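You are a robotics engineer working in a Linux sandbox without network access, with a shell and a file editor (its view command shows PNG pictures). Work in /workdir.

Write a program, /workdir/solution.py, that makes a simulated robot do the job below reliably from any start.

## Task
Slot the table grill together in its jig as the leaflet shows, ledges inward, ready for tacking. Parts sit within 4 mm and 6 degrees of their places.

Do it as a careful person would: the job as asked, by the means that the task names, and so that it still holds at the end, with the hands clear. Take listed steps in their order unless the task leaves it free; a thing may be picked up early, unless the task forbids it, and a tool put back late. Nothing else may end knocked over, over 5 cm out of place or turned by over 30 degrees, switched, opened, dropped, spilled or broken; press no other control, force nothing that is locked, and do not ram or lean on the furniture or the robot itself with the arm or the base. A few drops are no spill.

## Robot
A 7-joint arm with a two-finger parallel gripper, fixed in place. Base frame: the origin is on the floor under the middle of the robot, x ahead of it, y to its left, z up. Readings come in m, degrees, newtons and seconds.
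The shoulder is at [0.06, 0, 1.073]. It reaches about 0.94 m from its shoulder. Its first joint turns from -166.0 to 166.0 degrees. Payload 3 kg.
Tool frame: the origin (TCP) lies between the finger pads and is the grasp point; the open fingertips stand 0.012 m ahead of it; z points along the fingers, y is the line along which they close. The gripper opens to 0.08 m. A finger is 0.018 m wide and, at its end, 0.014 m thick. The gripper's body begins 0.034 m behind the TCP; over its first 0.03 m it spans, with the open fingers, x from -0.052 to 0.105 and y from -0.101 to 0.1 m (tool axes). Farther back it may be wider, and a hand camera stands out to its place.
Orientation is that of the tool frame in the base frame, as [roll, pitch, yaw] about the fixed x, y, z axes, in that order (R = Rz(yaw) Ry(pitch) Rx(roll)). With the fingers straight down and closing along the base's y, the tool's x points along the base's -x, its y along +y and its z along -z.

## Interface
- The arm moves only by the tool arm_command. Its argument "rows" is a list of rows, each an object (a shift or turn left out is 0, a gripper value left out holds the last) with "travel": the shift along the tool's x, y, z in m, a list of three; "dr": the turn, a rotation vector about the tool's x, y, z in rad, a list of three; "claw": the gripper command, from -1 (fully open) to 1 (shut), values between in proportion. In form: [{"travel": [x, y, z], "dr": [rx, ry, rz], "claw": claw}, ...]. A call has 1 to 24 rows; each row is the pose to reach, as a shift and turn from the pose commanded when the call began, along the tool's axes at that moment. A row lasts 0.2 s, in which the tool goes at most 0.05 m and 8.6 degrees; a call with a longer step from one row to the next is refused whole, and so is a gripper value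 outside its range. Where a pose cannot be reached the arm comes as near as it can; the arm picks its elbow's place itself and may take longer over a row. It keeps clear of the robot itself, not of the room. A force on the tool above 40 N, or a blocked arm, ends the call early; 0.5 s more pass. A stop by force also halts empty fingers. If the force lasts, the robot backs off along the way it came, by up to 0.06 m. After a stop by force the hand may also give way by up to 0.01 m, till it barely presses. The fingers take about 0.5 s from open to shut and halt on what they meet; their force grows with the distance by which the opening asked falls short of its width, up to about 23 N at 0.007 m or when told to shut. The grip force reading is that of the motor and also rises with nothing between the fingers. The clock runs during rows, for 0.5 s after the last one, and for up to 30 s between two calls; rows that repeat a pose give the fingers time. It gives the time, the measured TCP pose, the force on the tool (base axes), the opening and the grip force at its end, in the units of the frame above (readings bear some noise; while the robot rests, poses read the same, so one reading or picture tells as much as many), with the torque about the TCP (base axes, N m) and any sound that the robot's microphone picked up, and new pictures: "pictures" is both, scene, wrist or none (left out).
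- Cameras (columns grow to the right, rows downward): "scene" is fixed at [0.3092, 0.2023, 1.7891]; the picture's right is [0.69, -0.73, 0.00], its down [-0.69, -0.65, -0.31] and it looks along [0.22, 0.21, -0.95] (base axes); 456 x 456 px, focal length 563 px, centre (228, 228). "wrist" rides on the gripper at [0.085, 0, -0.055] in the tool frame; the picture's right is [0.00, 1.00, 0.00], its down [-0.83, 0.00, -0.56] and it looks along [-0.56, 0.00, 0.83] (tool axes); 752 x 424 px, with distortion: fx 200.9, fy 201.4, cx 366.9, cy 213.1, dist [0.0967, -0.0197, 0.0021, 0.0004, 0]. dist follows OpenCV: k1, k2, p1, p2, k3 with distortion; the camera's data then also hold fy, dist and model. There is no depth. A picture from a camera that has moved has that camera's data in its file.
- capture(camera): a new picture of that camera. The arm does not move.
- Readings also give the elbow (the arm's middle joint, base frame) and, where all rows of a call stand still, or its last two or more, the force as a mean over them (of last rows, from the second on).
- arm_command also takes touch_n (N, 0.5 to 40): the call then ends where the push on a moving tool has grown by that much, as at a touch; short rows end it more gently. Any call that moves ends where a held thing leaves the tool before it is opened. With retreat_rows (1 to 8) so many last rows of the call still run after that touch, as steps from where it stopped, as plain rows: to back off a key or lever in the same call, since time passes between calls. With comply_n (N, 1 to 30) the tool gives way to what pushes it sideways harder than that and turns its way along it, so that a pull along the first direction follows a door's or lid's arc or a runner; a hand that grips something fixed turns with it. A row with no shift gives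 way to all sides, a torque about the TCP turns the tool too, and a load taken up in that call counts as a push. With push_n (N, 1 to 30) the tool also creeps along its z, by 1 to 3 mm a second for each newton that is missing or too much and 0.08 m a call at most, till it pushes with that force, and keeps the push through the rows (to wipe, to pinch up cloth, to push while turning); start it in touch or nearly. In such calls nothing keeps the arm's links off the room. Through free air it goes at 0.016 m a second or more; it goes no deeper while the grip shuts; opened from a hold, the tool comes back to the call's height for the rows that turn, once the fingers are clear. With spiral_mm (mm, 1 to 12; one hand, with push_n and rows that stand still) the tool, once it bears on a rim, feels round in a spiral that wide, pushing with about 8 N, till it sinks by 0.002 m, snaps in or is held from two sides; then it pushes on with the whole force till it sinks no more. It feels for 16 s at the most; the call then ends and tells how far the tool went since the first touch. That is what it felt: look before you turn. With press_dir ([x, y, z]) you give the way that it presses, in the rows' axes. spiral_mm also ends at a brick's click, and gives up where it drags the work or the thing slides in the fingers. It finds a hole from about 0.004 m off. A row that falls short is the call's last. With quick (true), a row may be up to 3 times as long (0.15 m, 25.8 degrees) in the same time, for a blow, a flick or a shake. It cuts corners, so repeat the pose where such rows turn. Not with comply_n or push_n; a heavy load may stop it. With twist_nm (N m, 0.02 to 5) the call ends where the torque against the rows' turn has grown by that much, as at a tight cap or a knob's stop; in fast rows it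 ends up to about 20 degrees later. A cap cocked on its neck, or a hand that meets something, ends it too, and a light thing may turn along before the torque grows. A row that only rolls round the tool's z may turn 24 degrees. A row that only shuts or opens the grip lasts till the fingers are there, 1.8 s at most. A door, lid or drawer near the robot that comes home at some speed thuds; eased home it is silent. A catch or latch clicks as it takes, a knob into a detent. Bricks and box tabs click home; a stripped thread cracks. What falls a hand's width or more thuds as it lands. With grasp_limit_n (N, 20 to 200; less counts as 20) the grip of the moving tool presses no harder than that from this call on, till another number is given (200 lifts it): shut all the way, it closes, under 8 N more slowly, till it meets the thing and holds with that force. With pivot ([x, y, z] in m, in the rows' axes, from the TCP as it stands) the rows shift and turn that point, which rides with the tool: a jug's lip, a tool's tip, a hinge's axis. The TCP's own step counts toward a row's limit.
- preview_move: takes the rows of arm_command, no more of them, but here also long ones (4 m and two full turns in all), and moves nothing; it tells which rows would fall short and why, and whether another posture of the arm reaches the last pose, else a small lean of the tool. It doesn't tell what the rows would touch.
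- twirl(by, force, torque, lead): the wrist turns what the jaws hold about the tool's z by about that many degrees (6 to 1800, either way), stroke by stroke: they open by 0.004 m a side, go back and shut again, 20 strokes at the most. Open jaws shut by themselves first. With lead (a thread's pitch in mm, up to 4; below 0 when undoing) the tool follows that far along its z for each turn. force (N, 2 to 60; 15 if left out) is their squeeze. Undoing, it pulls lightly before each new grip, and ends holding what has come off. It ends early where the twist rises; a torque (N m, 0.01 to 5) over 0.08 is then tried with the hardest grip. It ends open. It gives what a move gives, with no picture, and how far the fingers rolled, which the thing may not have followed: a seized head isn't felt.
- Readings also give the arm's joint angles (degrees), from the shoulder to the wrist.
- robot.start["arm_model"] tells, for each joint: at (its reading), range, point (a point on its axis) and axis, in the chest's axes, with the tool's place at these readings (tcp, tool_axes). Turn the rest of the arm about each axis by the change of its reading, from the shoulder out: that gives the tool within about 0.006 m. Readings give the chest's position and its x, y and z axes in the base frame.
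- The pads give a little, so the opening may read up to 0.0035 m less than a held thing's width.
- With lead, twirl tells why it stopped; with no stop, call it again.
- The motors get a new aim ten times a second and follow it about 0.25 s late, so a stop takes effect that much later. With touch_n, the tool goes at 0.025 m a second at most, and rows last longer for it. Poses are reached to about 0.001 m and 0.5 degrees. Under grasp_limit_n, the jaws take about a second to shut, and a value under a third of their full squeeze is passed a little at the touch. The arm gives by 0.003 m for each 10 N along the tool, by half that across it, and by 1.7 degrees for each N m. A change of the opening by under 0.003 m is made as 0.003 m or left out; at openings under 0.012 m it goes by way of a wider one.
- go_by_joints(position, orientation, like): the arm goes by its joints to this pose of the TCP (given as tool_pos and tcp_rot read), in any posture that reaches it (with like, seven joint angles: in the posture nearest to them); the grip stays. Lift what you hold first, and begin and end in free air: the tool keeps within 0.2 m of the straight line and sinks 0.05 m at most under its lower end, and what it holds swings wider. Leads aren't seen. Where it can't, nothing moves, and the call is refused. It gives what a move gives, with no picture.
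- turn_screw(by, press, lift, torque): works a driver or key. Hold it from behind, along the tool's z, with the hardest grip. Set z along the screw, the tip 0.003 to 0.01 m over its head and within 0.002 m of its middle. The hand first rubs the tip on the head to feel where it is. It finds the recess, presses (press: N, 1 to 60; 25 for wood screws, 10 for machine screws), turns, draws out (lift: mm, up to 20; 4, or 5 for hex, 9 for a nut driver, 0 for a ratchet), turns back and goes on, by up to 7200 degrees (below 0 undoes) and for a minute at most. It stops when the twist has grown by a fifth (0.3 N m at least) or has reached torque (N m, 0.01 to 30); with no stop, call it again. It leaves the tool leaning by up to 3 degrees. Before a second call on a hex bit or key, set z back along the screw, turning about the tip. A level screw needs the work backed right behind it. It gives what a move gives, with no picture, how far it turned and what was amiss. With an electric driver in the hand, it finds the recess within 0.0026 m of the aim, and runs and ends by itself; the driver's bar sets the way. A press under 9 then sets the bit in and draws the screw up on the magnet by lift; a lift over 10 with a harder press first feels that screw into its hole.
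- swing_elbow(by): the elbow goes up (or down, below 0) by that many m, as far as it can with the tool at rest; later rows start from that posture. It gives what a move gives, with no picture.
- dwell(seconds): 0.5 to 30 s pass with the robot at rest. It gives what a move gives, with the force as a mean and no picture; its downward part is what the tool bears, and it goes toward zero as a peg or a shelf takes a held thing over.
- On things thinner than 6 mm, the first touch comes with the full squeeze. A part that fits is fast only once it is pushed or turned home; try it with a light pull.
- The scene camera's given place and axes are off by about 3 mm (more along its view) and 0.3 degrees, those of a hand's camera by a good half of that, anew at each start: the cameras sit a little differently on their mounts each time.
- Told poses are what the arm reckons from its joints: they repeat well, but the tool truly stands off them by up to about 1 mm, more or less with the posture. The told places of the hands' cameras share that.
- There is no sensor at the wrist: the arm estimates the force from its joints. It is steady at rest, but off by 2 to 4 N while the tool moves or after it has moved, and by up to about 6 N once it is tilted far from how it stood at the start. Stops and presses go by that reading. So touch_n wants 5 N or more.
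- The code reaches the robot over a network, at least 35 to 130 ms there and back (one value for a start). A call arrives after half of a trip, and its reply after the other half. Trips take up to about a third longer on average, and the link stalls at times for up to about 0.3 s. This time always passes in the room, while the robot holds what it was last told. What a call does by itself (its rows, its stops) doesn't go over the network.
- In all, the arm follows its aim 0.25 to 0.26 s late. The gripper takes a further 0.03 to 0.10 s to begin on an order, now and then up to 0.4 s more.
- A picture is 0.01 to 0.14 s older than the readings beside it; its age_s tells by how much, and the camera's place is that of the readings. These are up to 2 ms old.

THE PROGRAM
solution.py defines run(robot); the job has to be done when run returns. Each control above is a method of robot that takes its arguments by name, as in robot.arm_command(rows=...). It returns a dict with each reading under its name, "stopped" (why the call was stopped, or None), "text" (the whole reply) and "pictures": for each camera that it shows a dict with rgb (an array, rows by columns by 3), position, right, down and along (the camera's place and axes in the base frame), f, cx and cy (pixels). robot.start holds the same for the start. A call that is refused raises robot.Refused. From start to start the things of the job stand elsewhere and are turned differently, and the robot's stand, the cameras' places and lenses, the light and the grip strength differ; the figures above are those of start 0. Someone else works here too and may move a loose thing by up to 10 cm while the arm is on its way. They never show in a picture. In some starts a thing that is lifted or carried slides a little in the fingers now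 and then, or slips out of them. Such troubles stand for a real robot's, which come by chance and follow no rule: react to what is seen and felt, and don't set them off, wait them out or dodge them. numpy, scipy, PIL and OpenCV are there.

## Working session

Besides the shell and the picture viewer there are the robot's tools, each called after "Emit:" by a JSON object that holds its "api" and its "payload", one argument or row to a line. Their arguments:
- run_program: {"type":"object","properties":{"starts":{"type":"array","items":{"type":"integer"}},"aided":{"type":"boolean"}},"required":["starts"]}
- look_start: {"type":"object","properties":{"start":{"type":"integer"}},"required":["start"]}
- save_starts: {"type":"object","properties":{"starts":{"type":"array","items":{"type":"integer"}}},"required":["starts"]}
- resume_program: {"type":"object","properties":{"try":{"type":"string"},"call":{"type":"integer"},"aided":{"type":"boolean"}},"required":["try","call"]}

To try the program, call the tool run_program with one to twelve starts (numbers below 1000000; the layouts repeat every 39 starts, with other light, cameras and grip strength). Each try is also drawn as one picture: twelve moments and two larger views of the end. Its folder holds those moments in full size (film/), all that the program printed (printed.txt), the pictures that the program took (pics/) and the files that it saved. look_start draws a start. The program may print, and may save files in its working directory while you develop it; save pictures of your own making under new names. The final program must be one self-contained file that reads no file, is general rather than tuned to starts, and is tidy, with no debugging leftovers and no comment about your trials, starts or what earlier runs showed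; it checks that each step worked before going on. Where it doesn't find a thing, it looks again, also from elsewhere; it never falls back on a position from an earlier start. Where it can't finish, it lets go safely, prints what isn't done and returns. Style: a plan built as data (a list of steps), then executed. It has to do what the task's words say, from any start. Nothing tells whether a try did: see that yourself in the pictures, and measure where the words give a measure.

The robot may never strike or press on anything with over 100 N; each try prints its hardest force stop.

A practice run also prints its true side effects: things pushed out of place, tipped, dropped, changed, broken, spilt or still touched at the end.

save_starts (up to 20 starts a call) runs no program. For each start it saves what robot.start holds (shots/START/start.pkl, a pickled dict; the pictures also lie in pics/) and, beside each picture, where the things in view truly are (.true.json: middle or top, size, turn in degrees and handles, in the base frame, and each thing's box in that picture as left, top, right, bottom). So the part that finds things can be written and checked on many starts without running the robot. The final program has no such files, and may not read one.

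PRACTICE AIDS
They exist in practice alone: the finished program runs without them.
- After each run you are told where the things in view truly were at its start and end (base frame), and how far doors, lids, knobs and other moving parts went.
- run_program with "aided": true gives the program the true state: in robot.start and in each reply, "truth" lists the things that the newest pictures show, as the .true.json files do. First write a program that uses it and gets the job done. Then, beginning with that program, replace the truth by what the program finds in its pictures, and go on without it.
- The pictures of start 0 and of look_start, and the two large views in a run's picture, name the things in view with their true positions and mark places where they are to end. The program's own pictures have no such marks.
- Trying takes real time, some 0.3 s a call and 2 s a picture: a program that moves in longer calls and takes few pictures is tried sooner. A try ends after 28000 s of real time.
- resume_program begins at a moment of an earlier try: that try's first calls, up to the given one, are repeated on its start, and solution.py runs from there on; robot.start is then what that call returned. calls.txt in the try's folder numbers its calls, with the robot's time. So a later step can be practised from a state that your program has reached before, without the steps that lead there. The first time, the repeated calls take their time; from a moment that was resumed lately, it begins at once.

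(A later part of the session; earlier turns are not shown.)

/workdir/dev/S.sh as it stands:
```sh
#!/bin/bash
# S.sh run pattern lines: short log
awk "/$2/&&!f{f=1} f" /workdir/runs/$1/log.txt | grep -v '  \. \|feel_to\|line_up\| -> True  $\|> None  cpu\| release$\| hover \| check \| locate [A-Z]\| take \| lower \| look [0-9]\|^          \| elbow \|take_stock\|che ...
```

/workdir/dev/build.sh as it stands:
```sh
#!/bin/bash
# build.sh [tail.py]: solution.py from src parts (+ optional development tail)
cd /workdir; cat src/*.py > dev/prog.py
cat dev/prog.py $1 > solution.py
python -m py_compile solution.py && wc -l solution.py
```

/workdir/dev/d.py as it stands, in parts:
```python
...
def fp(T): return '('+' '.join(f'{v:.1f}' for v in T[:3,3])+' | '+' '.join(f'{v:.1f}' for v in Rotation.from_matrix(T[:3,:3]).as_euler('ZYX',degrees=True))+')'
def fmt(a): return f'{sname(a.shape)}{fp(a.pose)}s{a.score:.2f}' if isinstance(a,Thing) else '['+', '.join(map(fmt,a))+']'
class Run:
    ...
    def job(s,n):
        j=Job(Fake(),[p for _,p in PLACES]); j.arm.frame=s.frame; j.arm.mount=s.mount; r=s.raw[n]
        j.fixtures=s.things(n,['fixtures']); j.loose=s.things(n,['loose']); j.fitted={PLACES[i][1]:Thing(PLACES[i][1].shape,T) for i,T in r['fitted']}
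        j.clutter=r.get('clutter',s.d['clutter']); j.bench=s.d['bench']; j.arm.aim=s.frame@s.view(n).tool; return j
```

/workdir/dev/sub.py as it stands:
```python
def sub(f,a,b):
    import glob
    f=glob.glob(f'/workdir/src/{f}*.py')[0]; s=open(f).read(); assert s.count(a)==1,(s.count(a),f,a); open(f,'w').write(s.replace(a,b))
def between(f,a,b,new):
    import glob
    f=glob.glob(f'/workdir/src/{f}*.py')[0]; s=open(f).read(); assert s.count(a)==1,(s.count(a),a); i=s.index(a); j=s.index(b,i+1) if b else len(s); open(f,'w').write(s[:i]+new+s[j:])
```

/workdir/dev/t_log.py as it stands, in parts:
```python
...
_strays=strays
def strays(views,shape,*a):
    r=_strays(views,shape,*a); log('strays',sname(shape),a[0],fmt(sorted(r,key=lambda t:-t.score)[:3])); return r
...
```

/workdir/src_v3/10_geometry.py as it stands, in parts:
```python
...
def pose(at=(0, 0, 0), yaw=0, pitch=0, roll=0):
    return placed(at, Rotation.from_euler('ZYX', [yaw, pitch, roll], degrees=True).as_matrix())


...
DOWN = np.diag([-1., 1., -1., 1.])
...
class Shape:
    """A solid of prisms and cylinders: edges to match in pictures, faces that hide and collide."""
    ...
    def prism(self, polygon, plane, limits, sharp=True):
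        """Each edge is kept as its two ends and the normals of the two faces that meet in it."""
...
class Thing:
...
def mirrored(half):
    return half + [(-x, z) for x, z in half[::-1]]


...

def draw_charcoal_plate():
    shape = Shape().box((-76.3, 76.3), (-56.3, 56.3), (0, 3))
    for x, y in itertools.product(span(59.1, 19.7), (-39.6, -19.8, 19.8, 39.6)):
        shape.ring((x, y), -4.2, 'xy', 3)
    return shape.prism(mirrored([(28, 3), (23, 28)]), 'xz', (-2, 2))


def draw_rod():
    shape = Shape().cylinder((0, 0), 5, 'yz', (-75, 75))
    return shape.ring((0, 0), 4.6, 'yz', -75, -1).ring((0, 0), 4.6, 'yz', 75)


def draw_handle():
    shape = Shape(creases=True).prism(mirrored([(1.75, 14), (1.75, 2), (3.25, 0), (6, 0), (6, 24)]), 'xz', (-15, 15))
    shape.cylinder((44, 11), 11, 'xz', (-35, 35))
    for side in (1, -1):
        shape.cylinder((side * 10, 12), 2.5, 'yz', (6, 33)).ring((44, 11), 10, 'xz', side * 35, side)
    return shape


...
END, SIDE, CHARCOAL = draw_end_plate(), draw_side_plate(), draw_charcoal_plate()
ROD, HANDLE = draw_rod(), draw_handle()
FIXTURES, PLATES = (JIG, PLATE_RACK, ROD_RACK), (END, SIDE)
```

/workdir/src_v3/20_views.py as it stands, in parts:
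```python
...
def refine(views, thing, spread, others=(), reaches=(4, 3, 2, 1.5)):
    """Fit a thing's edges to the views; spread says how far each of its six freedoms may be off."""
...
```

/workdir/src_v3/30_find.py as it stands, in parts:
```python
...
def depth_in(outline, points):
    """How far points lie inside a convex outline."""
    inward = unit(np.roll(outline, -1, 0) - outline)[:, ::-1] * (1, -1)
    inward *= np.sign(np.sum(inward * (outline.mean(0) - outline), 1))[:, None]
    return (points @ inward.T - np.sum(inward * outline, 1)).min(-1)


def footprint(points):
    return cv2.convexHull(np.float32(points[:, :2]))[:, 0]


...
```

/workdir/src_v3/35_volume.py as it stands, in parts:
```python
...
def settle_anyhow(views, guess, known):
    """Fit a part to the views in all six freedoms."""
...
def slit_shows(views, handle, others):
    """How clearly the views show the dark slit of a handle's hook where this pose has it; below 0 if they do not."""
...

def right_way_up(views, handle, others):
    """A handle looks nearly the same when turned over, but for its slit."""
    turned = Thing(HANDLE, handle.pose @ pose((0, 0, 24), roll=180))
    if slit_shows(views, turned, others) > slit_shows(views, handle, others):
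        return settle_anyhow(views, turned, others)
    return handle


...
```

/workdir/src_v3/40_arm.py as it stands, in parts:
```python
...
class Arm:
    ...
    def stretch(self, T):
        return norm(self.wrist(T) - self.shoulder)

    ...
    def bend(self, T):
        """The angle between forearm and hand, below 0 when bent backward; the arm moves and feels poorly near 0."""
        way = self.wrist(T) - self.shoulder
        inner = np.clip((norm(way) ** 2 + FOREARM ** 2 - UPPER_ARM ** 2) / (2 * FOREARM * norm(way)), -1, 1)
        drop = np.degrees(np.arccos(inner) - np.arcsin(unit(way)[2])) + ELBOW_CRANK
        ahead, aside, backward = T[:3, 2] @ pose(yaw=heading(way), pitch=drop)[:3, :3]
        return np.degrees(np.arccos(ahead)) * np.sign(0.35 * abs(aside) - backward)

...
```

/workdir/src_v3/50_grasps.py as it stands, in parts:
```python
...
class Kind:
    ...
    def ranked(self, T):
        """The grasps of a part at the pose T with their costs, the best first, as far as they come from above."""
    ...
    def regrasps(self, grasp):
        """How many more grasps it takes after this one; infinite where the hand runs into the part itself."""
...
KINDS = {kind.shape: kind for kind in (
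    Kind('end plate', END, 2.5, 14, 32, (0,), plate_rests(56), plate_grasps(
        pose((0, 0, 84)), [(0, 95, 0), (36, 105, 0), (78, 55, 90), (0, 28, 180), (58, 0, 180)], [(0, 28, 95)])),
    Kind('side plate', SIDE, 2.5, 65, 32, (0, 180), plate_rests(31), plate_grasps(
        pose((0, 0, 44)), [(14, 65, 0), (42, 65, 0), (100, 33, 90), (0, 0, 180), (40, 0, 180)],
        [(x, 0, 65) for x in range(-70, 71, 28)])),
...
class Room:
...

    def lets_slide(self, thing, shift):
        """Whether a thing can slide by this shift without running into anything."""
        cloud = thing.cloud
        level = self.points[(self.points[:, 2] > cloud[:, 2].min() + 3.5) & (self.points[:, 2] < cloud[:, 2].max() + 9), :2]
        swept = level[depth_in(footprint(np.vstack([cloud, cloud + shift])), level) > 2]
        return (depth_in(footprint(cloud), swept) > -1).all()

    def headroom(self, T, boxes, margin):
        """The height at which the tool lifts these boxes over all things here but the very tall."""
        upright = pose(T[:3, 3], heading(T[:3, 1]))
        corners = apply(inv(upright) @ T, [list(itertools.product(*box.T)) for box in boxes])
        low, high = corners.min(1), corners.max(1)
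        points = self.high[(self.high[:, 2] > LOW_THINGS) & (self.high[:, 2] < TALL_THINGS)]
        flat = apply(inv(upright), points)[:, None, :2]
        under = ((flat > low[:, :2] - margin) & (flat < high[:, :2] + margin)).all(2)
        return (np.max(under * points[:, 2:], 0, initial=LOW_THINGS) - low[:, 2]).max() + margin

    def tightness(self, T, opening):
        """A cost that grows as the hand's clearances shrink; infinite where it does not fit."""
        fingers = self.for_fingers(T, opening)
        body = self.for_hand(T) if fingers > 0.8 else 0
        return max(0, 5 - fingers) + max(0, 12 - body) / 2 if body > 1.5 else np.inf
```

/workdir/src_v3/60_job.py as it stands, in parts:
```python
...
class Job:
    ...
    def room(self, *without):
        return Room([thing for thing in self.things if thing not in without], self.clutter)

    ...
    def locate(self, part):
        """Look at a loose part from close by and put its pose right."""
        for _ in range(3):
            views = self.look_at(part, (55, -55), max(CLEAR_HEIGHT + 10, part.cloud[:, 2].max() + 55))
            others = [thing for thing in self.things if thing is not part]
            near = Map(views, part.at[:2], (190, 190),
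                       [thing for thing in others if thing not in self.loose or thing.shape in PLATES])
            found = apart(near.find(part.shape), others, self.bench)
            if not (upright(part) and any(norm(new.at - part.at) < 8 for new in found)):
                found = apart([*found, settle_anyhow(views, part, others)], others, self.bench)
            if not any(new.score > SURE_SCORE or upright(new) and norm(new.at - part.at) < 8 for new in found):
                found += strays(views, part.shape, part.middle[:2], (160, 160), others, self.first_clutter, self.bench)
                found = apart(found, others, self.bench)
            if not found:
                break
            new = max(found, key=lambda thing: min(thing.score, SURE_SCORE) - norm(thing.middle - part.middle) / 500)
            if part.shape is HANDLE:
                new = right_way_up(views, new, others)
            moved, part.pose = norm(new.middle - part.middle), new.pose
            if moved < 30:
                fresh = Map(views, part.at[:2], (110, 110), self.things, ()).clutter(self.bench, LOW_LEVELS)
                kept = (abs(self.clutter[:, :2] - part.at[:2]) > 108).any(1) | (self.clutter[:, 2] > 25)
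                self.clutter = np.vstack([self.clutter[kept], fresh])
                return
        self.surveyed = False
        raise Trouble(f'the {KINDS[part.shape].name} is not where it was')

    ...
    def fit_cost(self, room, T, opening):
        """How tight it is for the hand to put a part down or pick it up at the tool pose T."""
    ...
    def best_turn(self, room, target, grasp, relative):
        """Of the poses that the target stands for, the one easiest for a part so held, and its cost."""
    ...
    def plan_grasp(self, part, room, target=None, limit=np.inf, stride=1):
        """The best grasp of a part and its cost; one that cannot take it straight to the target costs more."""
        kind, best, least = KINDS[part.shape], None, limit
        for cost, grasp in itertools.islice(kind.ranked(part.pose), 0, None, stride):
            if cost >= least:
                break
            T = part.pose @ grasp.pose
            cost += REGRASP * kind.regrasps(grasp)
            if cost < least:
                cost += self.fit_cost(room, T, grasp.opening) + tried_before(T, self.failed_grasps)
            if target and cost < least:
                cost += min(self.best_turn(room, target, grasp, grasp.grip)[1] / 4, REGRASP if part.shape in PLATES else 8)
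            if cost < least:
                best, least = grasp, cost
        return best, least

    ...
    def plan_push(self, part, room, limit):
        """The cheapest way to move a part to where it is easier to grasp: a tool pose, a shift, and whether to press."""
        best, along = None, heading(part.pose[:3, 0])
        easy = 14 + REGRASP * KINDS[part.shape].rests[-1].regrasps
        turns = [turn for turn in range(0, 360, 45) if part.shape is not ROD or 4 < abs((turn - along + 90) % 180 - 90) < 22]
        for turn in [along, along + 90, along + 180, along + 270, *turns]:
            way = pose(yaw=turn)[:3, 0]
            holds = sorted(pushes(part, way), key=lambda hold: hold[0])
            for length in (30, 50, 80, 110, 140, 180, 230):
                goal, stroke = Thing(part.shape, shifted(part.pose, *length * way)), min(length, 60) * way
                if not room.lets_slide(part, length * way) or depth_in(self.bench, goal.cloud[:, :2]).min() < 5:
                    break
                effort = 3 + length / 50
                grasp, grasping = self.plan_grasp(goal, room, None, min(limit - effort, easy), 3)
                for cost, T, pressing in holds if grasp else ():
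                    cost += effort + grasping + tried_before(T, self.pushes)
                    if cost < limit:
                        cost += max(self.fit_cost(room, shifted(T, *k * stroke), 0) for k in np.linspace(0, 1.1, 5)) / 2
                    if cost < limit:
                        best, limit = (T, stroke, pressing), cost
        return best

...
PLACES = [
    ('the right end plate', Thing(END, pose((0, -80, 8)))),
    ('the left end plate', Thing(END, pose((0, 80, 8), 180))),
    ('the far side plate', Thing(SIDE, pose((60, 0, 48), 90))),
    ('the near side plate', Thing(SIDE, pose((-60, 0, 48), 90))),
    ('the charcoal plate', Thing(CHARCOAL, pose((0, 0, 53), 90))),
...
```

```bash
cd /workdir/dev; cat > a_.py <<'EOF'
from sub import *
sub('10',"""    return shape.prism(mirrored([(28, 3), (23, 28)]), 'xz', (-2, 2))
""","""    return draw_tab(shape)
""")
sub('10',"""def draw_charcoal_plate():
""","""def draw_tab(shape):
    return shape.prism(mirrored([(28, 3), (23, 28)]), 'xz', (-2, 2))


def draw_charcoal_plate():
""")
sub('10',"""ROD, HANDLE = draw_rod(), draw_handle()
""","""ROD, HANDLE, TAB = draw_rod(), draw_handle(), draw_tab(Shape(creases=True))
""")
between('35',"def right_way_up(","def strays(",'''def right_way_up(views, part, others):
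    """A handle looks nearly the same when turned over but for its slit, and a level charcoal plate but for its tab."""
    if part.shape is HANDLE:
        turned = Thing(HANDLE, part.pose @ pose((0, 0, 24), roll=180))
        if slit_shows(views, turned, others) > slit_shows(views, part, others):
            return settle_anyhow(views, turned, others)
    if part.shape is CHARCOAL and part.pose[2, 2] < -0.9:
        turned = Thing(CHARCOAL, part.pose @ pose((0, 0, 3), roll=180))
        if refine(views, Thing(TAB, turned.pose), [0.3] * 6, reaches=(1.5,)).score > 0.1:
            return settle_anyhow(views, turned, others)
    return part


''')
sub('60',"""            if part.shape is HANDLE:
                new = right_way_up(views, new, others)
""","""            new = right_way_up(views, new, others)
""")
between('50',"    def lets_slide(","    def headroom(",'''    def lets_slide(self, thing, shift, sill):
        """Whether a thing can slide by this shift without running into anything higher than a sill."""
        cloud, heights = thing.cloud, self.points[:, 2]
        level = self.points[(heights > cloud[:, 2].min() + sill) & (heights < cloud[:, 2].max() + 9), :2]
        swept = level[depth_in(footprint(np.vstack([cloud, cloud + shift])), level) > 2]
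        return (depth_in(footprint(cloud), swept) > -1).all()

''')
sub('60',"""                if not room.lets_slide(part, length * way) or depth_in(self.bench, goal.cloud[:, :2]).min() < 5:
                    break
                effort = 3 + length / 50
""","""                if not room.lets_slide(part, length * way, 7) or depth_in(self.bench, goal.cloud[:, :2]).min() < 5:
                    break
                effort = 3 + length / 50 + 12 * (not room.lets_slide(part, length * way, 3.5))
""")
sub('60',"""                if cost < least:
                    cost += self.plan_grasp(Thing(shape, F @ rest.pose), later, limit=least - cost)[1]
""","""                if cost < least:
                    cost += self.plan_grasp(Thing(shape, F @ rest.pose), later, limit=least - cost)[1]
""")
EOF
python a_.py; ./build.sh dev/t_log.py; cat resume.py; cat d.py | head -70; ./S.sh 029_start101 'slipped' 60
```

```text
2333 solution.py
"""resume.py run view [extra tail] : build solution.py so that it goes on from that view of an earlier try"""
import sys,pickle,base64,zlib,subprocess,numpy as np
run,n=sys.argv[1],int(sys.argv[2]); d=pickle.load(open(f'/workdir/runs/{run}/views.pkl','rb')); r=d['views'][n]
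st={k:r[k] for k in ('frame','mount','fixtures','loose','fitted','lost')}
st.update(bench=d['bench'],clutter=np.float16(r['clutter']),first_clutter=np.float16(r['first_clutter']),surveyed='survey' not in r['stack'])
calls=[l.split() for l in open(f'/workdir/runs/{run}/calls.txt')]
call=min((c for c in calls if c[0].isdigit()),key=lambda c:abs(float(c[1])-r['t']))
tail=open('/workdir/dev/t_log.py').read()+f'''
import base64,zlib
_S=pickle.loads(zlib.decompress(base64.b64decode({base64.b64encode(zlib.compress(pickle.dumps(st)))!r})))
_init2=Job.__init__
def init2(j,*a):
    _init2(j,*a); T=lambda L:[Thing(SHAPES[t[0]],*t[1:]) for t in L]
    j.arm.frame,j.arm.mount,j.bench=_S['frame'],_S['mount'],_S['bench']; j.clutter,j.first_clutter=np.float64(_S['clutter']),np.float64(_S['first_clutter'])
    j.fixtures,j.loose,j.lost=T(_S['fixtures']),T(_S['loose']),T(_S['lost']); j.fitted={{j.places[i]:Thing(j.places[i].shape,P) for i,P in _S['fitted']}}
    j.measured=j.cleared=True; j.surveyed=_S['surveyed']
Job.__init__=init2
'''+''.join(open(f).read() if f.endswith('.py') else f+'\n' for f in sys.argv[3:])
open('/workdir/dev/t_tmp.py','w').write(tail); subprocess.run(['/workdir/dev/build.sh','dev/t_tmp.py']); print(run,'call',call,r['stack'])
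import sys,pickle,glob,time,os; sys.path.insert(0,'/workdir/dev')
from prog import *
import prog
np.set_printoptions(suppress=True,precision=2,linewidth=190)
def unpack(d):
    return View(dict(d['pic'],rgb=cv2.imdecode(d['png'],1)),d['camera'],d['tool'],d['gap'])
def survey(s):
    d=pickle.load(open(sorted(glob.glob(f'/workdir/runs/*_start{s}/survey.pkl'))[-1],'rb')); d['views']=[unpack(v) for v in d['views']]
    j,m=calibrate(d['views'][:7],np.eye(4)); d['frame']=d['frame']@j.pose; d['mount']=m
    for v in d['views']: v.tool=inv(j.pose)@v.tool; v.camera=v.tool@m
    return d
def overlay(view,things,others=(),K=2,crop=True,size=(900,600),gain=1.3):
    im=cv2.convertScaleAbs(cv2.resize(view.rgb[:,:,::-1],None,fx=K,fy=K,interpolation=cv2.INTER_CUBIC),alpha=gain); all_=[]
    for t in things:
        X,D=view.outline(t,[o for o in others if o is not t])
        if not len(X): continue
        w=view.match(X,D,1.5)[1]; uv=view.project(X)[0]; all_.append(uv)
        for q,ww in zip(uv,w): cv2.circle(im,tuple(np.round((q+0.5)*K-0.5).astype(int).tolist()),max(1,K//2),(0,255,0) if ww>0.3 else (0,0,255),-1)
    if crop and all_:
        uv=np.vstack(all_); lo=np.maximum(uv.min(0)-15,0).astype(int)*K; hi=(uv.max(0)+15).astype(int)*K; im=im[lo[1]:hi[1],lo[0]:hi[0]]
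    return fitin(im,size)
def fitin(im,size):
    k=min(size[0]/im.shape[1],size[1]/im.shape[0]); im=cv2.resize(im,None,fx=k,fy=k,interpolation=cv2.INTER_AREA); c=np.zeros((size[1],size[0],3),np.uint8); c[:im.shape[0],:im.shape[1]]=im[:size[1],:size[0]]; return c
def show(ims,n=2,name='a'):
    ims=list(ims)
    while len(ims)%n: ims.append(0*ims[0])
    cv2.imwrite(f'/workdir/v/{name}.png',np.vstack([np.hstack(ims[i:i+n]) for i in range(0,len(ims),n)]))
NAMES={'grill rod':(ROD,(0,0,0)),'grill handle':(HANDLE,(24.5,0,12)),'charcoal plate':(CHARCOAL,(0,0,14)),'end plate':(END,(0,6,52.5)),'side plate':(SIDE,(0,0,32.5))}
def truth_of(d,shape):
    out=[]
    for t in d['truth']:
        if t['name'] in NAMES and NAMES[t['name']][0] is shape: out.append(inv(d['frame'])@pose(np.array(t['centre'])*1000,t.get('yaw',0))@pose(-np.array(NAMES[t['name']][1])))
    return out
def report(d,shape,things):
    TT=truth_of(d,shape); out=[]
    for t in things:
        e=min((offset(T,t.pose) for T in TT),key=lambda e:norm(e[:3]),default=None)
        ok=e is not None and norm(e[:3])<20
        out.append(f"{getattr(t,'strength',0):.2f}/{t.score:.2f}"+(f"[{e[0]:.1f} {e[1]:.1f} {e[2]:.1f} {(heading(t.pose[:,0])-heading(min(TT,key=lambda T:norm(T[:3,3]-t.at))[:,0])+90)%180-90:.1f}]" if ok else f" X({t.at[0]:.0f},{t.at[1]:.0f},{t.at[2]:.0f},{heading(t.pose[:,0]):.0f})"))
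    return f'({len(TT)}) '+'  '.join(out)
class Fake:
    def __init__(s): s.start=pickle.load(open('/workdir/shots/0/start.pkl','rb'))
def job_of(d):
    j=Job(Fake(),[p for _,p in PLACES]); j.arm.frame=d['frame']; j.arm.mount=d['mount']; j.take_stock(d['views']); return j
def planview(j,views,K=1):
    m=Map(views,*BENCH_AREA); im=np.ascontiguousarray(np.clip(m.layer(8)*[120,95,70],0,255).astype(np.uint8)[::-1,::-1,::-1]); top=m.cells[-1,-1]
    px=lambda P:np.round((top-P[:,:2])/CELL).astype(int)
    for z,c in ((21,(0,255,0)),(45,(0,255,255)),(61,(0,128,255)),(101,(0,0,255))):
        q=px(j.clutter[j.clutter[:,2]==z]); im[q[:,0],q[:,1]]=c
    for t in j.things: cv2.polylines(im,[cv2.convexHull(px(t.cloud)[:,::-1].astype(np.int32))],True,(255,0,255))
    cv2.polylines(im,[px(j.bench)[:,::-1].astype(np.int32)],True,(255,255,0))
    return im
SHAPES=dict(JIG=JIG,END=END,SIDE=SIDE,CHARCOAL=CHARCOAL,ROD=ROD,HANDLE=HANDLE,ROD_RACK=ROD_RACK,PLATE_RACK=PLATE_RACK)
def sname(sh): return next(k for k,v in SHAPES.items() if v is sh)
def fp(T): return '('+' '.join(f'{v:.1f}' for v in T[:3,3])+' | '+' '.join(f'{v:.1f}' for v in Rotation.from_matrix(T[:3,:3]).as_euler('ZYX',degrees=True))+')'
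def fmt(a): return f'{sname(a.shape)}{fp(a.pose)}s{a.score:.2f}' if isinstance(a,Thing) else '['+', '.join(map(fmt,a))+']'
class Run:
    def __init__(s,name):
        s.dir=sorted(glob.glob(f'/workdir/runs/{name}' if '_' in str(name) else f'/workdir/runs/*_start{name}'))[-1]
        s.d=pickle.load(open(s.dir+'/views.pkl','rb')); s.raw=s.d['views']; s.frame=s.d['frame']; s.mount=s.d['mount']
    def view(s,n):
        r=s.raw[n]; v=unpack(r); v.tool=inv(s.frame)@r['frame']@v.tool; v.camera=v.tool@s.mount; return v
    def views(s,ns): return [s.view(n) for n in ns]
    def survey(s):
        n=0
        while n<len(s.raw) and s.raw[n]['stack'][0] in('measure_jig','survey') : n+=1
        return s.views([i for i in range(n) if 'spot_jig' not in s.raw[i]['stack']])
    def things(s,n,kinds=('fixtures','loose','fitted')):
        r=s.raw[n]; out=[]
        for k in kinds: out+=[Thing(PLACES[t[0]][1].shape if k=='fitted' else SHAPES[t[0]],t[1]) for t in r[k]]
```

```bash
cd /workdir/dev; ./S.sh 029_start101 'DROP' 200 | tail -32; grep -n "look 9[5-9]\|look 10[0-9]" ../runs/029_start101/log.txt | cut -c1-100; python resume.py 029_start62 58
```

```text
542 DROP ['ROD', 0] (-75 -163 133 | 0 0 -0)
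598 strays ROD [ -69 -155.3] [ROD(-36 -168 19 | 12 10 -0)s1.00, ROD(-36 -168 19 | -167 -10 0)s0.98]
637 pick ROD(-124 -275 19 | 0 0 0)s1.00 G(0 0 7 | 0 0 0) o22 w9 a0 c1.1
650 put ROD(0 -56 109 | 0 0 0)s0.00 10 None
655 read_grip -> None ROD(0 0 5 | -180 0 -180)s0.00 true-seen [ 0 -0. -1.2] tilt 1 
684 pick ROD(-124 -195 19 | 0 0 0)s0.97 G(-12 0 2 | 0 0 3) o22 w9 a0 c0.7
694 put ROD(0 -28 109 | 0 0 0)s0.00 10 None
703 read_grip -> None ROD(-11 0 3 | -180 0 -180)s0.00 true-seen [0 0 -1. ] tilt 4 
734 pick ROD(-125 -154 19 | 0 0 0)s1.00 G(-11 0 2 | 0 10 0) o22 w9 a0 c0.9
745 put ROD(0 0 109 | 0 0 0)s0.00 10 None
750 read_grip -> None ROD(-11 0 0 | 180 9 180)s0.00 true-seen [ 0 -0. -0. ] tilt 1 
775 pick ROD(-153 -343 5 | 19 0 0)s1.00 G(12 0 7 | 0 0 0) o22 w9 a0 c1.3
788 put ROD(0 28 109 | 0 0 0)s0.00 10 None
794 read_grip -> None ROD(11 0 8 | -180 0 -180)s0.00 true-seen [ 0 0 -0.2] tilt 1 
816 pick ROD(-36 -168 19 | 12 10 0)s1.00 G(-73 0 6 | 0 -10 0) o22 w9 a0 c7.1
830 put ROD(0 56 109 | 0 0 0)s0.00 10 None
835 read_grip -> None ROD(-71 0 19 | 180 -9 180)s0.00 true-seen [ 0 0 -0.1] tilt 70 
852 pick HANDLE(-171 4 0 | -173 0 -0)s0.49 G(19 0 14 | 180 -10 0) o40 w25 a0 c0.8
861 put HANDLE(0 -80 89 | -90 0 0)s0.00 24 None
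865 STOP tool(-107 -42 152 | 90 -10 0) F [-0.1, 0.0, 0.2] gap 33 ['heard: thud']
865 DROP ['HANDLE', 0] (-114 -18 137 | -90 0 0)
933 strays HANDLE [-107 -23. ] [HANDLE(-98 4 23 | -62 -24 -80)s0.50, HANDLE(-77 17 27 | -65 -23 102)s0.42]
972 strays HANDLE [-77 -12.4] [HANDLE(-99 4 24 | -63 -24 -80)s0.50, HANDLE(-93 13 22 | -58 -5 -44)s0.34]
1037 strays HANDLE [-99. 4.7] [HANDLE(-98 4 24 | -62 -24 -80)s0.52, HANDLE(-78 16 28 | -65 -24 100)s0.45]
1076 strays HANDLE [-77 -12.6] [HANDLE(-100 4 25 | -62 -24 -85)s0.42, HANDLE(-96 6 23 | -65 -20 -67)s0.35]
1145 strays HANDLE [-98 4.6] [HANDLE(-99 4 24 | -62 -24 -80)s0.50, HANDLE(-78 16 27 | -65 -21 100)s0.38]
1185 strays HANDLE [-77 -12.7] [HANDLE(-100 4 24 | -61 -24 -87)s0.35, HANDLE(-96 6 23 | -64 -22 -70)s0.35]
1255 strays HANDLE [-99 4.7] [HANDLE(-98 4 24 | -62 -24 -80)s0.34, HANDLE(-78 16 28 | -65 -24 101)s0.31]
1582 strays HANDLE [-84 14.3] [HANDLE(-78 16 28 | -65 -22 100)s0.33, HANDLE(-99 4 24 | -62 -24 -81)s0.32]
1624 strays HANDLE [-58 -5.8] [HANDLE(-93 8 67 | -75 -8 121)s0.29, HANDLE(-119 0 65 | -75 -9 -59)s0.29]
2084 withdraw
688: 906.1 c336  look 95 tool(-140.5 -329.3 189.7 | -0.2 9.8 -0.2) gap 79.7
690: 909.7 c338  look 96 tool(-149.5 -89.5 189.1 | -0.2 9.8 -0.2) gap 79.7
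692: 913.3 c340  look 97 tool(-149.1 160.8 188.9 | -0.2 9.9 -0.2) gap 79.7
694: 916.5 c342  look 98 tool(-9.1 259.9 189.0 | -0.2 9.8 -0.2) gap 79.7
696: 920.0 c344  look 99 tool(-39.2 60.3 189.4 | -0.2 9.9 -0.2) gap 79.7
698: 923.0 c346  look 100 tool(-39.8 -79.6 189.9 | -0.2 9.8 -0.2) gap 79.7
700: 929.4 c348  look 101 tool(-109.7 60.2 189.3 | 134.7 10.3 0.0) gap 79.7
702: 933.2 c350  look 102 tool(-109.9 -199.3 189.5 | 134.8 10.2 -0.0) gap 79.7
725: 969.3 c352    look 103 tool(-27.0 13.0 144.4 | -0.0 -0.1 -0.1) gap 79.7
727: 972.3 c354    look 104 tool(-125.5 -36.9 144.3 | -0.0 -0.1 -0.1) gap 79.7
737: 989.2 c356   look 105 tool(0.8 30.0 174.0 | 0.0 -0.1 -0.1) gap 79.7
739: 991.3 c358   look 106 tool(0.8 -30.2 174.5 | -0.0 -0.1 -0.1) gap 79.7
746: 994.9 c360  look 107 tool(60.8 59.9 188.9 | -0.0 -0.1 -0.1) gap 79.7
748: 998.2 c362  look 108 tool(60.1 -130.8 189.2 | -0.2 9.8 -0.0) gap 79.7
751:1002.8 c365  look 109 tool(29.9 -290.3 189.7 | -0.2 9.8 -0.0) gap 79.7
2343 solution.py
029_start62 call ['206', '527.8', 's', 'arm_command'] ['survey']
```

Emit:
{"api": "resume_program", "payload": {
  "try": "029_start62",
  "call": 206,
  "aided": true
}}

```text
start 62: the program ran to its end; ended at 896 s after 181 calls; force stops 1, the hardest at 40 N; side effects: none; picture: runs/030_start62/film.png
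truly, at the start (base frame, m): end plate middle [0.555, 0.099, 0.798], turned 0.0 degrees; side plate middle [0.555, 0.187, 0.778], turned 0.0 degrees; grill handle middle [0.402, 0.052, 0.752], turned -20.0 degrees; end plate middle [0.555, 0.056, 0.798], turned 0.0 degrees; side plate middle [0.555, 0.144, 0.778], turned 0.0 degrees; grill handle middle [0.379, -0.108, 0.752], turned -174.0 degrees; charcoal plate middle [0.672, -0.385, 0.754], turned 85.0 degrees; grill rod middle [0.45, -0.265, 0.76], turned 0.0 degrees; grill rod middle [0.469, -0.083, 0.745], turned 94.0 degrees; grill rod middle [0.45, -0.345, 0.76], turned 0.0 degrees; grill rod middle [0.422, -0.454, 0.745], turned -160.0 degrees; grill rod middle [0.587, -0.209, 0.753], turned -60.0 degrees; short mitred tube middle [0.435, -0.502, 0.75], turned 0.0 degrees; short mitred tube middle [0.435, -0.554, 0.75], turned 0.0 degrees; locating peg middle [0.405, -0.615, 0.772], turned -90.0 degrees
truly, at the end (base frame, m): end plate middle [0.575, -0.036, 0.8], turned 180.0 degrees; side plate middle [0.515, -0.11, 0.82], turned 90.0 degrees; grill handle middle [0.575, -0.215, 0.84], turned -90.0 degrees; end plate middle [0.575, -0.184, 0.8], turned 0.0 degrees; side plate middle [0.635, -0.11, 0.82], turned 90.0 degrees; grill handle middle [0.575, -0.005, 0.84], turned 90.0 degrees; charcoal plate middle [0.576, -0.11, 0.807], turned 90.0 degrees; grill rod middle [0.575, -0.083, 0.849], turned 0.0 degrees; grill rod middle [0.575, -0.111, 0.849], turned 180.0 degrees; grill rod middle [0.575, -0.167, 0.849], turned 0.0 degrees; grill rod middle [0.575, -0.054, 0.849], turned -180.0 degrees; grill rod middle [0.576, -0.139, 0.849], turned 180.0 degrees; leaflet middle [0.787, -0.076,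 0.873], turned -89.0 degrees; long mitred tube middle [0.61, -0.502, 0.75], turned 0.0 degrees; short mitred tube middle [0.435, -0.502, 0.75], turned 0.0 degrees
The grill is slotted together.
time 896.3 cpu 107 views 50 calls 181
```

```bash
cd /workdir/dev; ./S.sh 030_start62 'locate|strays' 30; python resume.py 029_start101 103
```

```text
584 strays CHARCOAL [ 2 -8.2] [CHARCOAL(19 -54 116 | 89 0 180)s0.65, CHARCOAL(19 -54 112 | 89 0 -0)s0.48]
621 pick CHARCOAL(19 -55 113 | 89 0 0)s0.65 G(0 0 30 | 0 0 0) o22 w4 a0 c0.0
633 read_grip -> None CHARCOAL(0 0 30 | -180 0 179)s0.51 true-seen [ 0 0 -0.8] tilt 0 
663 pick ROD(-125 -234 19 | 0 0 0)s1.00 G(0 0 7 | 0 0 0) o22 w9 a0 c1.1
674 put ROD(0 -56 109 | 0 0 0)s0.00 10 None
678 read_grip -> None ROD(1 0 7 | -180 0 -180)s0.00 true-seen [ 0 0 -0.3] tilt 0 
694 pick ROD(-125 -194 19 | 0 0 0)s1.00 G(0 0 2 | 0 0 3) o22 w9 a0 c0.6
703 put ROD(0 -28 109 | 0 0 0)s0.00 10 None
708 read_grip -> None ROD(0 0 1 | -180 0 -180)s0.00 true-seen [ 0 0 -0.3] tilt 3 
724 pick ROD(-125 -274 20 | 0 0 0)s1.00 G(0 0 2 | 0 0 3) o22 w9 a0 c0.6
733 put ROD(0 0 109 | 0 0 0)s0.00 10 None
739 read_grip -> None ROD(0 0 2 | -180 0 -180)s0.00 true-seen [ 0 0 -0.8] tilt 3 
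754 pick ROD(-125 -154 19 | 0 0 -0)s1.00 G(0 0 2 | 0 0 3) o22 w9 a0 c0.6
762 put ROD(0 28 109 | 0 0 0)s0.00 10 None
767 read_grip -> None ROD(0 0 2 | -180 0 -180)s0.00 true-seen [ 0 0 -0.4] tilt 0 
784 pick ROD(-154 -343 5 | 19 0 0)s1.00 G(36 0 7 | 0 0 0) o22 w9 a0 c2.5
800 put ROD(0 56 109 | 0 0 0)s0.00 10 None
806 read_grip -> None ROD(35 0 9 | 180 0 180)s0.00 true-seen [ 0 -0. -0.8] tilt 1 
822 pick HANDLE(-195 171 0 | -20 0 -0)s0.47 G(19 0 14 | 0 -10 0) o40 w25 a0 c0.7
831 put HANDLE(0 -80 89 | -90 0 0)s0.00 24 None
838 read_grip -> None HANDLE(21 0 10 | -179 -9 179)s0.67 true-seen [ 0 0 0.5] tilt 0 
857 pick HANDLE(-171 4 0 | -173 0 -0)s0.51 G(19 0 14 | 180 -10 0) o40 w25 a0 c0.8
867 STOP r 1: the force on the tool passed its limit at 40 N (the readings are from after the stop) tool(-191 3 14 | 6 -10 0) F [0.3, -1.5, 2.5] gap 2
868 put HANDLE(0 80 89 | 90 0 0)s0.00 24 None
877 read_grip -> None HANDLE(-16 0 17 | 0 10 -179)s0.65 true-seen [ 0 0 -0.6] tilt 0 
894 withdraw
2343 solution.py
029_start101 call ['353', '969.3', 's', 'arm_command'] ['fit', 'take', 'locate']
```

Emit:
{"api": "resume_program", "payload": {
  "try": "029_start101",
  "call": 353,
  "aided": true
}}

```text
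start 101: the program ran to its end; ended at 1292 s after 115 calls; force stops 0; side effects: none; picture: runs/031_start101/film.png
truly, at the start (base frame, m): end plate middle [0.555, 0.099, 0.798], turned 0.0 degrees; side plate middle [0.555, 0.187, 0.778], turned 0.0 degrees; grill handle middle [0.402, 0.052, 0.752], turned -20.0 degrees; end plate middle [0.555, 0.056, 0.798], turned 0.0 degrees; side plate middle [0.555, 0.144, 0.778], turned 0.0 degrees; grill handle middle [0.379, -0.108, 0.752], turned -174.0 degrees; charcoal plate middle [0.672, -0.385, 0.754], turned 85.0 degrees; grill rod middle [0.45, -0.265, 0.76], turned 0.0 degrees; grill rod middle [0.469, -0.083, 0.745], turned 94.0 degrees; grill rod middle [0.45, -0.345, 0.76], turned 0.0 degrees; grill rod middle [0.422, -0.454, 0.745], turned -160.0 degrees; grill rod middle [0.587, -0.209, 0.753], turned -60.0 degrees; leaflet middle [0.787, -0.076, 0.873], turned -89.0 degrees
truly, at the end (base frame, m): end plate middle [0.575, -0.036, 0.8], turned -180.0 degrees; side plate middle [0.515, -0.11, 0.82], turned 90.0 degrees; grill handle middle [0.575, -0.005, 0.84], turned 90.0 degrees; end plate middle [0.575, -0.184, 0.8], turned 0.0 degrees; side plate middle [0.635, -0.11, 0.82], turned 90.0 degrees; grill handle middle [0.575, -0.215, 0.84], turned -90.0 degrees; charcoal plate middle [0.575, -0.11, 0.807], turned 90.0 degrees; grill rod middle [0.575, -0.11, 0.849], turned 0.0 degrees; grill rod middle [0.576, -0.167, 0.849], turned -180.0 degrees; grill rod middle [0.576, -0.054, 0.849], turned 0.0 degrees; grill rod middle [0.576, -0.082, 0.849], turned -180.0 degrees; grill rod middle [0.576, -0.138, 0.849], turned 0.0 degrees; leaflet middle [0.787, -0.076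, 0.873], turned -89.0 degrees; long mitred tube middle [0.61, -0.502, 0.75], turned 0.0 degrees; short mitred tube middle [0.435, -0.502, 0.75], turned 0.0 degrees
fit the left handle: the fingers missed the handle
The grill is slotted together.
time 1292.0 cpu 130 views 27 calls 115
```

```bash
cd /workdir; grep -n -B12 -A6 "passed its limit" runs/030_start62/log.txt | cut -c1-220; grep -h "passed its limit" runs/02[3-9]*/log.txt | cut -c1-220
```

```text
325- 849.6 c157 fit HANDLE(0.0 80.0 89.0 | 90.0 0.0 0.0)s0.00
326- 849.6 c157  take HANDLE(-171.5 4.7 -0.2 | -174.1 -0.2 0.0)s0.51 HANDLE(0.0 80.0 89.0 | 90.0 0.0 0.0)s0.00
327- 849.6 c157   locate HANDLE(-171.5 4.7 -0.2 | -174.1 -0.2 0.0)s0.51
328- 854.3 c158       . 16 tool(-194.7 -51.8 144.7 | -0.2 0.1 0.2) F [0.8, -2.5, 0.7] gap 80.1 0.1N J [-52, -10, 27, 163, 11, 27, -34]
329- 855.0 c159    look 44 tool(-194.6 -51.9 144.8 | -0.2 0.1 0.3) gap 80.1
330- 857.0 c160       . 6 tool(-205.9 57.2 144.6 | -0.3 0.0 0.2) F [0.6, -1.2, -0.3] gap 80.1 0.0N J [-36, -20, 33, 170, 23, 28, -25]
331- 857.8 c161    look 45 tool(-205.8 57.0 144.6 | -0.2 0.1 0.3) gap 80.1
332- 857.8 c161   pick HANDLE(-171.3 4.9 -0.0 | -173.7 0.1 -0.0)s0.51 G(19.5 0.0 14.5 | 180.0 -10.0 0.0) o40 w25 a0 c0.8
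333- 862.7 c162       . 11 tool(-189.9 2.7 47.5 | 6.5 -10.2 -0.2) F [0.7, -1.1, 1.3] gap 39.9 0.0N J [-38, 17, 32, 153, 100, -7, -116]
334- 863.6 c163       . 1 tool(-191.5 3.2 45.4 | 6.3 -10.1 0.0) F [-0.3, -0.1, 0.1] gap 39.9 0.1N J [-36, 17, 30, 153, 102, -6, -118]
335- 864.4 c164       . 1 tool(-190.8 3.0 46.3 | 6.3 -10.2 0.0) F [-0.4, -0.3, 1.7] gap 39.9 0.0N J [-37, 17, 31, 153, 101, -6, -116]
336- 866.8 c165       . 9 tool(-190.7 3.0 14.9 | 6.3 -10.2 0.0) F [2.0, -1.3, 1.8] gap 39.9 0.1N J [-15, 22, 7, 147, 121, 0, -136]
337: 867.5 c166       STOP stopped in row 1: the force on the tool passed its limit at 40 N (the readings are from after the stop) tool(-191.2 3.3 14.9 | 6.3 -10.1 0.0) F [0.3, -1.5, 2.5] gap 24.9 []
338- 868.7 c167       . 2 tool(-191.1 3.3 14.9 | 6.4 -10.1 0.0) F [-0.1, -1.4, 0.5] gap 24.9 43.2N J [-15, 22, 8, 147, 120, 0, -136]
339- 868.7 c167  put HANDLE(0.0 80.0 89.0 | 90.0 0.0 0.0)s0.00 24 None
340- 868.7 c167   hover HANDLE(0.0 80.0 89.0 | 90.0 0.0 0.0)s0.00 24
341- 875.0 c168       . 24 tool(-47.2 75.5 152.2 | -89.9 -10.1 0.1) F [-0.1, -0.7, 0.2] gap 24.9 43.0N J [38, 6, -40, 143, -11, 31, 97]
342- 876.3 c169       . 4 tool(0.6 98.8 142.6 | -90.2 -10.2 -0.0) F [-0.6, -1.4, 0.5] gap 24.9 43.3N J [40, 16, -39, 134, 0, 33, 92]
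343- 877.1 c170     look 46 tool(0.6 99.1 142.9 | -90.1 -10.2 0.0) gap 24.9
 343.5 c92        STOP stopped in row 6: the force on the tool passed its limit at 40 N (the readings are from after the stop) tool(119.2 -65.8 22.2 | -0.1 -0.3 0.1) F [-1.9, 0.3, -0.2] gap 0.0 []
 801.6 c353       STOP stopped in row 1: the force on the tool passed its limit at 40 N (the readings are from after the stop) tool(-179.4 95.4 16.0 | -81.5 -10.3 0.1) F [2.0, -0.7, -0.7] gap 25.2 []
 651.1 c282       STOP stopped in row 9: the force on the tool passed its limit at 40 N (the readings are from after the stop) tool(-173.3 -59.7 16.9 | 119.0 9.5 -0.3) F [-1.9, 2.3, 0.5] gap 39.8 []
 897.1 c374       STOP stopped in row 1: the force on the tool passed its limit at 40 N (the readings are from after the stop) tool(-182.4 43.7 15.3 | 71.9 -9.6 -0.0) F [2.2, -0.2, 0.5] gap 39.9 []
 897.1 c374   locate !! Bumped the arm was stopped (stopped in row 1: the force on the tool passed its limit at 40 N (the readings are from after the stop); the commanded pose is now the measured one)
 897.1 c374  take !! Bumped the arm was stopped (stopped in row 1: the force on the tool passed its limit at 40 N (the readings are from after the stop); the commanded pose is now the measured one)
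 897.1 c374 fit !! Bumped the arm was stopped (stopped in row 1: the force on the tool passed its limit at 40 N (the readings are from after the stop); the commanded pose is now the measured one)
1160.6 c532       STOP stopped in row 6: the force on the tool passed its limit at 40 N (the readings are from after the stop) tool(5.3 -152.6 35.0 | 89.7 -0.2 -0.0) F [0.1, 0.3, -1.0] gap 0.0 []
```

```bash
cd /workdir/dev; cat > a_.py <<'EOF'
from d import *
r=Run('030_start62'); j=r.job(45)
part=[p for p in j.loose if p.shape is HANDLE][0]; print(fmt(part))
part.pose=pose((-171.3,4.9,0),-173.7)
room=j.room(part); place=PLACES[-1][1]
for cost,g in itertools.islice(KINDS[HANDLE].ranked(part.pose),30):
    T=part.pose@g.pose
    print(f'{cost:.1f}',fp(T@DOWN),g.opening,'bend %.0f'%j.arm.bend(T),'tight %.1f'%room.tightness(T,g.opening),'fit %.1f'%j.fit_cost(room,T,g.opening),'reg',KINDS[HANDLE].regrasps(g),'tgt %.1f'%j.best_turn(room,place,g,g.grip)[1], 'stretch %.0f'%j.arm.stretch(T))
EOF
python a_.py
```

```text
HANDLE(-171.5 4.7 -0.2 | -174.1 -0.2 0.0)s0.00
0.0 (-190.7 2.8 14.5 | -173.7 0.0 0.0) 40 bend -1 tight 2.9 fit inf reg 0 tgt 0.2 stretch 278
0.1 (-190.7 2.8 14.5 | 6.3 0.0 0.0) 40 bend -1 tight 0.0 fit 4.3 reg 0 tgt 0.3 stretch 278
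0.7 (-190.7 2.8 14.5 | -173.7 10.0 0.0) 40 bend -17 tight 0.9 fit inf reg 0 tgt 0.2 stretch 258
0.7 (-190.7 2.8 14.5 | -173.7 -10.0 0.0) 40 bend 14 tight 2.8 fit inf reg 0 tgt 0.2 stretch 306
0.8 (-190.7 2.8 14.5 | 6.3 -10.0 -0.0) 40 bend -17 tight 0.9 fit 1.1 reg 0 tgt 0.3 stretch 258
0.8 (-190.7 2.8 14.5 | 6.3 10.0 0.0) 40 bend 14 tight 0.9 fit 1.8 reg 0 tgt 0.3 stretch 306
1.0 (-190.7 2.8 14.5 | -173.7 0.0 -4.0) 40 bend 4 tight inf fit inf reg 0 tgt 0.2 stretch 283
1.0 (-190.7 2.8 14.5 | -173.7 0.0 4.0) 40 bend -5 tight inf fit inf reg 0 tgt 0.2 stretch 274
1.1 (-190.7 2.8 14.5 | 6.3 0.0 -4.0) 40 bend -5 tight inf fit inf reg 0 tgt 0.3 stretch 274
1.1 (-190.7 2.8 14.5 | 6.3 0.0 4.0) 40 bend 4 tight inf fit inf reg 0 tgt 0.3 stretch 283
1.3 (-190.7 2.8 14.5 | -173.7 0.0 0.0) 32 bend -1 tight 2.9 fit inf reg 0 tgt 0.2 stretch 278
1.4 (-190.7 2.8 14.5 | 6.3 0.0 0.0) 32 bend -1 tight 0.0 fit 4.3 reg 0 tgt 0.3 stretch 278
1.7 (-190.7 2.8 14.5 | -173.7 -10.0 -4.0) 40 bend 16 tight inf fit inf reg 0 tgt 0.2 stretch 311
1.7 (-190.7 2.8 14.5 | -173.7 -10.0 4.0) 40 bend 14 tight inf fit inf reg 0 tgt 0.2 stretch 301
1.7 (-190.7 2.8 14.5 | -173.7 10.0 4.0) 40 bend -20 tight inf fit inf reg 0 tgt 0.2 stretch 254
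1.7 (-190.7 2.8 14.5 | -173.7 10.0 -4.0) 40 bend -15 tight inf fit inf reg 0 tgt 0.2 stretch 262
1.8 (-190.7 2.8 14.5 | 6.3 10.0 4.0) 40 bend 16 tight inf fit inf reg 0 tgt 0.3 stretch 311
1.8 (-190.7 2.8 14.5 | 6.3 10.0 -4.0) 40 bend 14 tight inf fit inf reg 0 tgt 0.3 stretch 301
1.8 (-190.7 2.8 14.5 | 6.3 -10.0 -4.0) 40 bend -20 tight inf fit inf reg 0 tgt 0.3 stretch 254
1.8 (-190.7 2.8 14.5 | 6.3 -10.0 4.0) 40 bend -15 tight inf fit inf reg 0 tgt 0.3 stretch 262
2.0 (-190.7 2.8 14.5 | -173.7 -10.0 0.0) 32 bend 14 tight 2.8 fit inf reg 0 tgt 0.2 stretch 306
2.0 (-190.7 2.8 14.5 | -173.7 10.0 0.0) 32 bend -17 tight 0.9 fit inf reg 0 tgt 0.2 stretch 258
2.1 (-190.7 2.8 14.5 | 6.3 10.0 0.0) 32 bend 14 tight 0.9 fit 1.8 reg 0 tgt 0.3 stretch 306
2.1 (-190.7 2.8 14.5 | 6.3 -10.0 -0.0) 32 bend -17 tight 0.9 fit 1.1 reg 0 tgt 0.3 stretch 258
2.3 (-190.7 2.8 14.5 | -173.7 0.0 -4.0) 32 bend 4 tight inf fit inf reg 0 tgt 0.2 stretch 283
2.3 (-190.7 2.8 14.5 | -173.7 0.0 4.0) 32 bend -5 tight inf fit inf reg 0 tgt 0.2 stretch 274
2.4 (-190.7 2.8 14.5 | 6.3 0.0 -4.0) 32 bend -5 tight inf fit inf reg 0 tgt 0.3 stretch 274
2.4 (-190.7 2.8 14.5 | 6.3 0.0 4.0) 32 bend 4 tight inf fit inf reg 0 tgt 0.3 stretch 283
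2.8 (-190.7 2.8 14.5 | -173.7 20.0 0.0) 40 bend -34 tight inf fit inf reg 0 tgt 0.2 stretch 246
2.8 (-190.7 2.8 14.5 | -173.7 -20.0 0.0) 40 bend 29 tight inf fit inf reg 0 tgt 6.6 stretch 338
```

```bash
cd /workdir; grep -h -B1 -A1 "STOP.*passed its limit" runs/02[0-9]*/log.txt | cut -c1-200 | grep -v "^--" | sed 's/stopped in row/r/; s/the force on the tool passed its limit at//; s/(the readings are from after the stop)//' | cut -c1-170
```

```text
1601.7 c706    look 201 tool(-288.7 237.3 151.6 | 177.0 0.1 0.1) gap 80.1
1603.3 c707       STOP r 5:  40 N  tool(-286.0 290.9 152.3 | 177.0 0.1 0.0) F [1.9, -2.6, 0.8] gap 80.1 []
1603.3 c707   locate !! Bumped the arm was stopped (r 5:  40 N ; the commanded pose is now the measured one)
1686.7 c735    look 214 tool(-289.3 236.9 155.7 | 175.7 0.0 0.1) gap 80.1
1688.6 c736       STOP r 6:  40 N  tool(-283.1 319.4 155.1 | 175.6 0.0 0.0) F [2.4, -2.6, -0.5] gap 80.1 []
1688.6 c736   locate !! Bumped the arm was stopped (r 6:  40 N ; the commanded pose is now the measured one)
 233.8 c89        . 11 tool(-32.3 -28.1 51.4 | -0.7 -0.5 -0.2) F [0.8, 1.1, -0.6] gap 21.5 0.0N J [6, 23, -25, 140, 30, 19, -44]
 236.2 c90        STOP r 9:  40 N  tool(-32.6 -28.1 21.0 | -0.7 -0.5 -0.2) F [1.0, -0.4, 0.5] gap 21.5 []
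 237.3 c91        . 2 tool(-32.6 -28.2 21.0 | -0.7 -0.5 -0.2) F [-0.1, -0.3, -1.0] gap 9.4 20.0N J [2, 28, -20, 138, 34, 16, -48]
 437.2 c5         . 18 tool(-32.2 248.5 66.0 | 134.7 -0.0 0.3) F [-0.1, -0.2, 1.3] gap 0.0 19.6N J [-2, 22, 16, 135, -16, 23, -106]
 439.3 c6         STOP r 7:  40 N  tool(-32.1 248.5 44.1 | 134.7 -0.0 0.3) F [0.8, -0.3, 4.2] gap 0.0 []
 442.1 c7         . 11 tool(-66.6 283.6 43.4 | 134.8 0.2 0.3) F [4.7, -2.6, 6.7] gap 0.0 0.0N J [3, 24, 14, 138, -19, 19, -99]
 472.6 c17        . 13 tool(-6.6 250.4 34.0 | 176.1 0.1 -26.9) F [-1.8, -1.5, 0.8] gap 52.5 0.0N J [-29, 37, 38, 132, 19, 13, -191]
 473.4 c18        STOP r 1:  40 N  tool(-6.7 251.9 34.1 | 176.2 0.1 -27.6) F [-2.4, -1.2, -1.9] gap 38.9 []
 475.8 c19        . 9 tool(-13.0 254.2 63.1 | 176.1 -0.0 -27.1) F [0.7, -0.8, -1.7] gap 38.9 0.0N J [-32, 32, 42, 135, 20, 16, -190]
 341.9 c91        . 8 tool(117.8 -48.8 28.7 | -0.1 0.0 -0.0) F [-1.0, 0.3, 0.6] gap 0.0 28.5N J [0, 62, -18, 69, 21, 51, -21]
 343.5 c92        STOP r 6:  40 N  tool(119.2 -65.8 22.2 | -0.1 -0.3 0.1) F [-1.9, 0.3, -0.2] gap 0.0 []
 345.3 c93        . 6 tool(120.0 -65.4 52.7 | -0.1 -0.3 0.1) F [-1.1, 0.6, -0.9] gap 0.0 0.1N J [0, 60, -18, 68, 20, 53, -22]
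 800.9 c352       . 9 tool(-179.0 95.1 16.0 | -81.5 -10.3 0.1) F [1.3, -1.6, 2.4] gap 39.6 0.0N J [73, 27, -16, 141, -12, 13, 107]
 801.6 c353       STOP r 1:  40 N  tool(-179.4 95.4 16.0 | -81.5 -10.3 0.1) F [2.0, -0.7, -0.7] gap 25.2 []
 801.6 c353  put HANDLE(0.0 80.0 89.0 | 90.0 0.0 0.0)s0.00 24 None
 648.6 c281       . 24 tool(-173.2 -59.9 46.8 | 119.1 9.6 -0.3) F [-1.0, 2.9, 0.3] gap 39.8 0.0N J [48, 10, -9, 162, -78, 6, -45]
 651.1 c282       STOP r 9:  40 N  tool(-173.3 -59.7 16.9 | 119.0 9.5 -0.3) F [-1.9, 2.3, 0.5] gap 39.8 []
 652.2 c283       . 2 tool(-173.5 -59.7 16.9 | 119.0 9.5 -0.2) F [-2.4, 2.0, 1.2] gap 25.0 26.3N J [49, 19, -10, 156, -96, 4, -27]
 895.3 c373   locate HANDLE(-188.8 24.1 0.0 | 72.2 0.0 0.0)s0.49
 897.1 c374       STOP r 1:  40 N  tool(-182.4 43.7 15.3 | 71.9 -9.6 -0.0) F [2.2, -0.2, 0.5] gap 39.9 []
 897.1 c374   locate !! Bumped the arm was stopped (r 1:  40 N ; the commanded pose is now the measured one)
1159.0 c531       STOP r 9: touch tool(-12.7 -151.9 35.2 | 89.8 -0.2 -0.1) F [-1.7, 1.6, 0.3] gap 0.0 []
1160.6 c532       STOP r 6:  40 N  tool(5.3 -152.6 35.0 | 89.7 -0.2 -0.0) F [0.1, 0.3, -1.0] gap 0.0 []
1162.4 c533       . 6 tool(5.3 -152.1 64.9 | 89.7 -0.1 -0.1) F [-1.0, 1.2, -1.3] gap 0.0 0.0N J [-39, 39, 10, 103, -11, 38, -111]
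```

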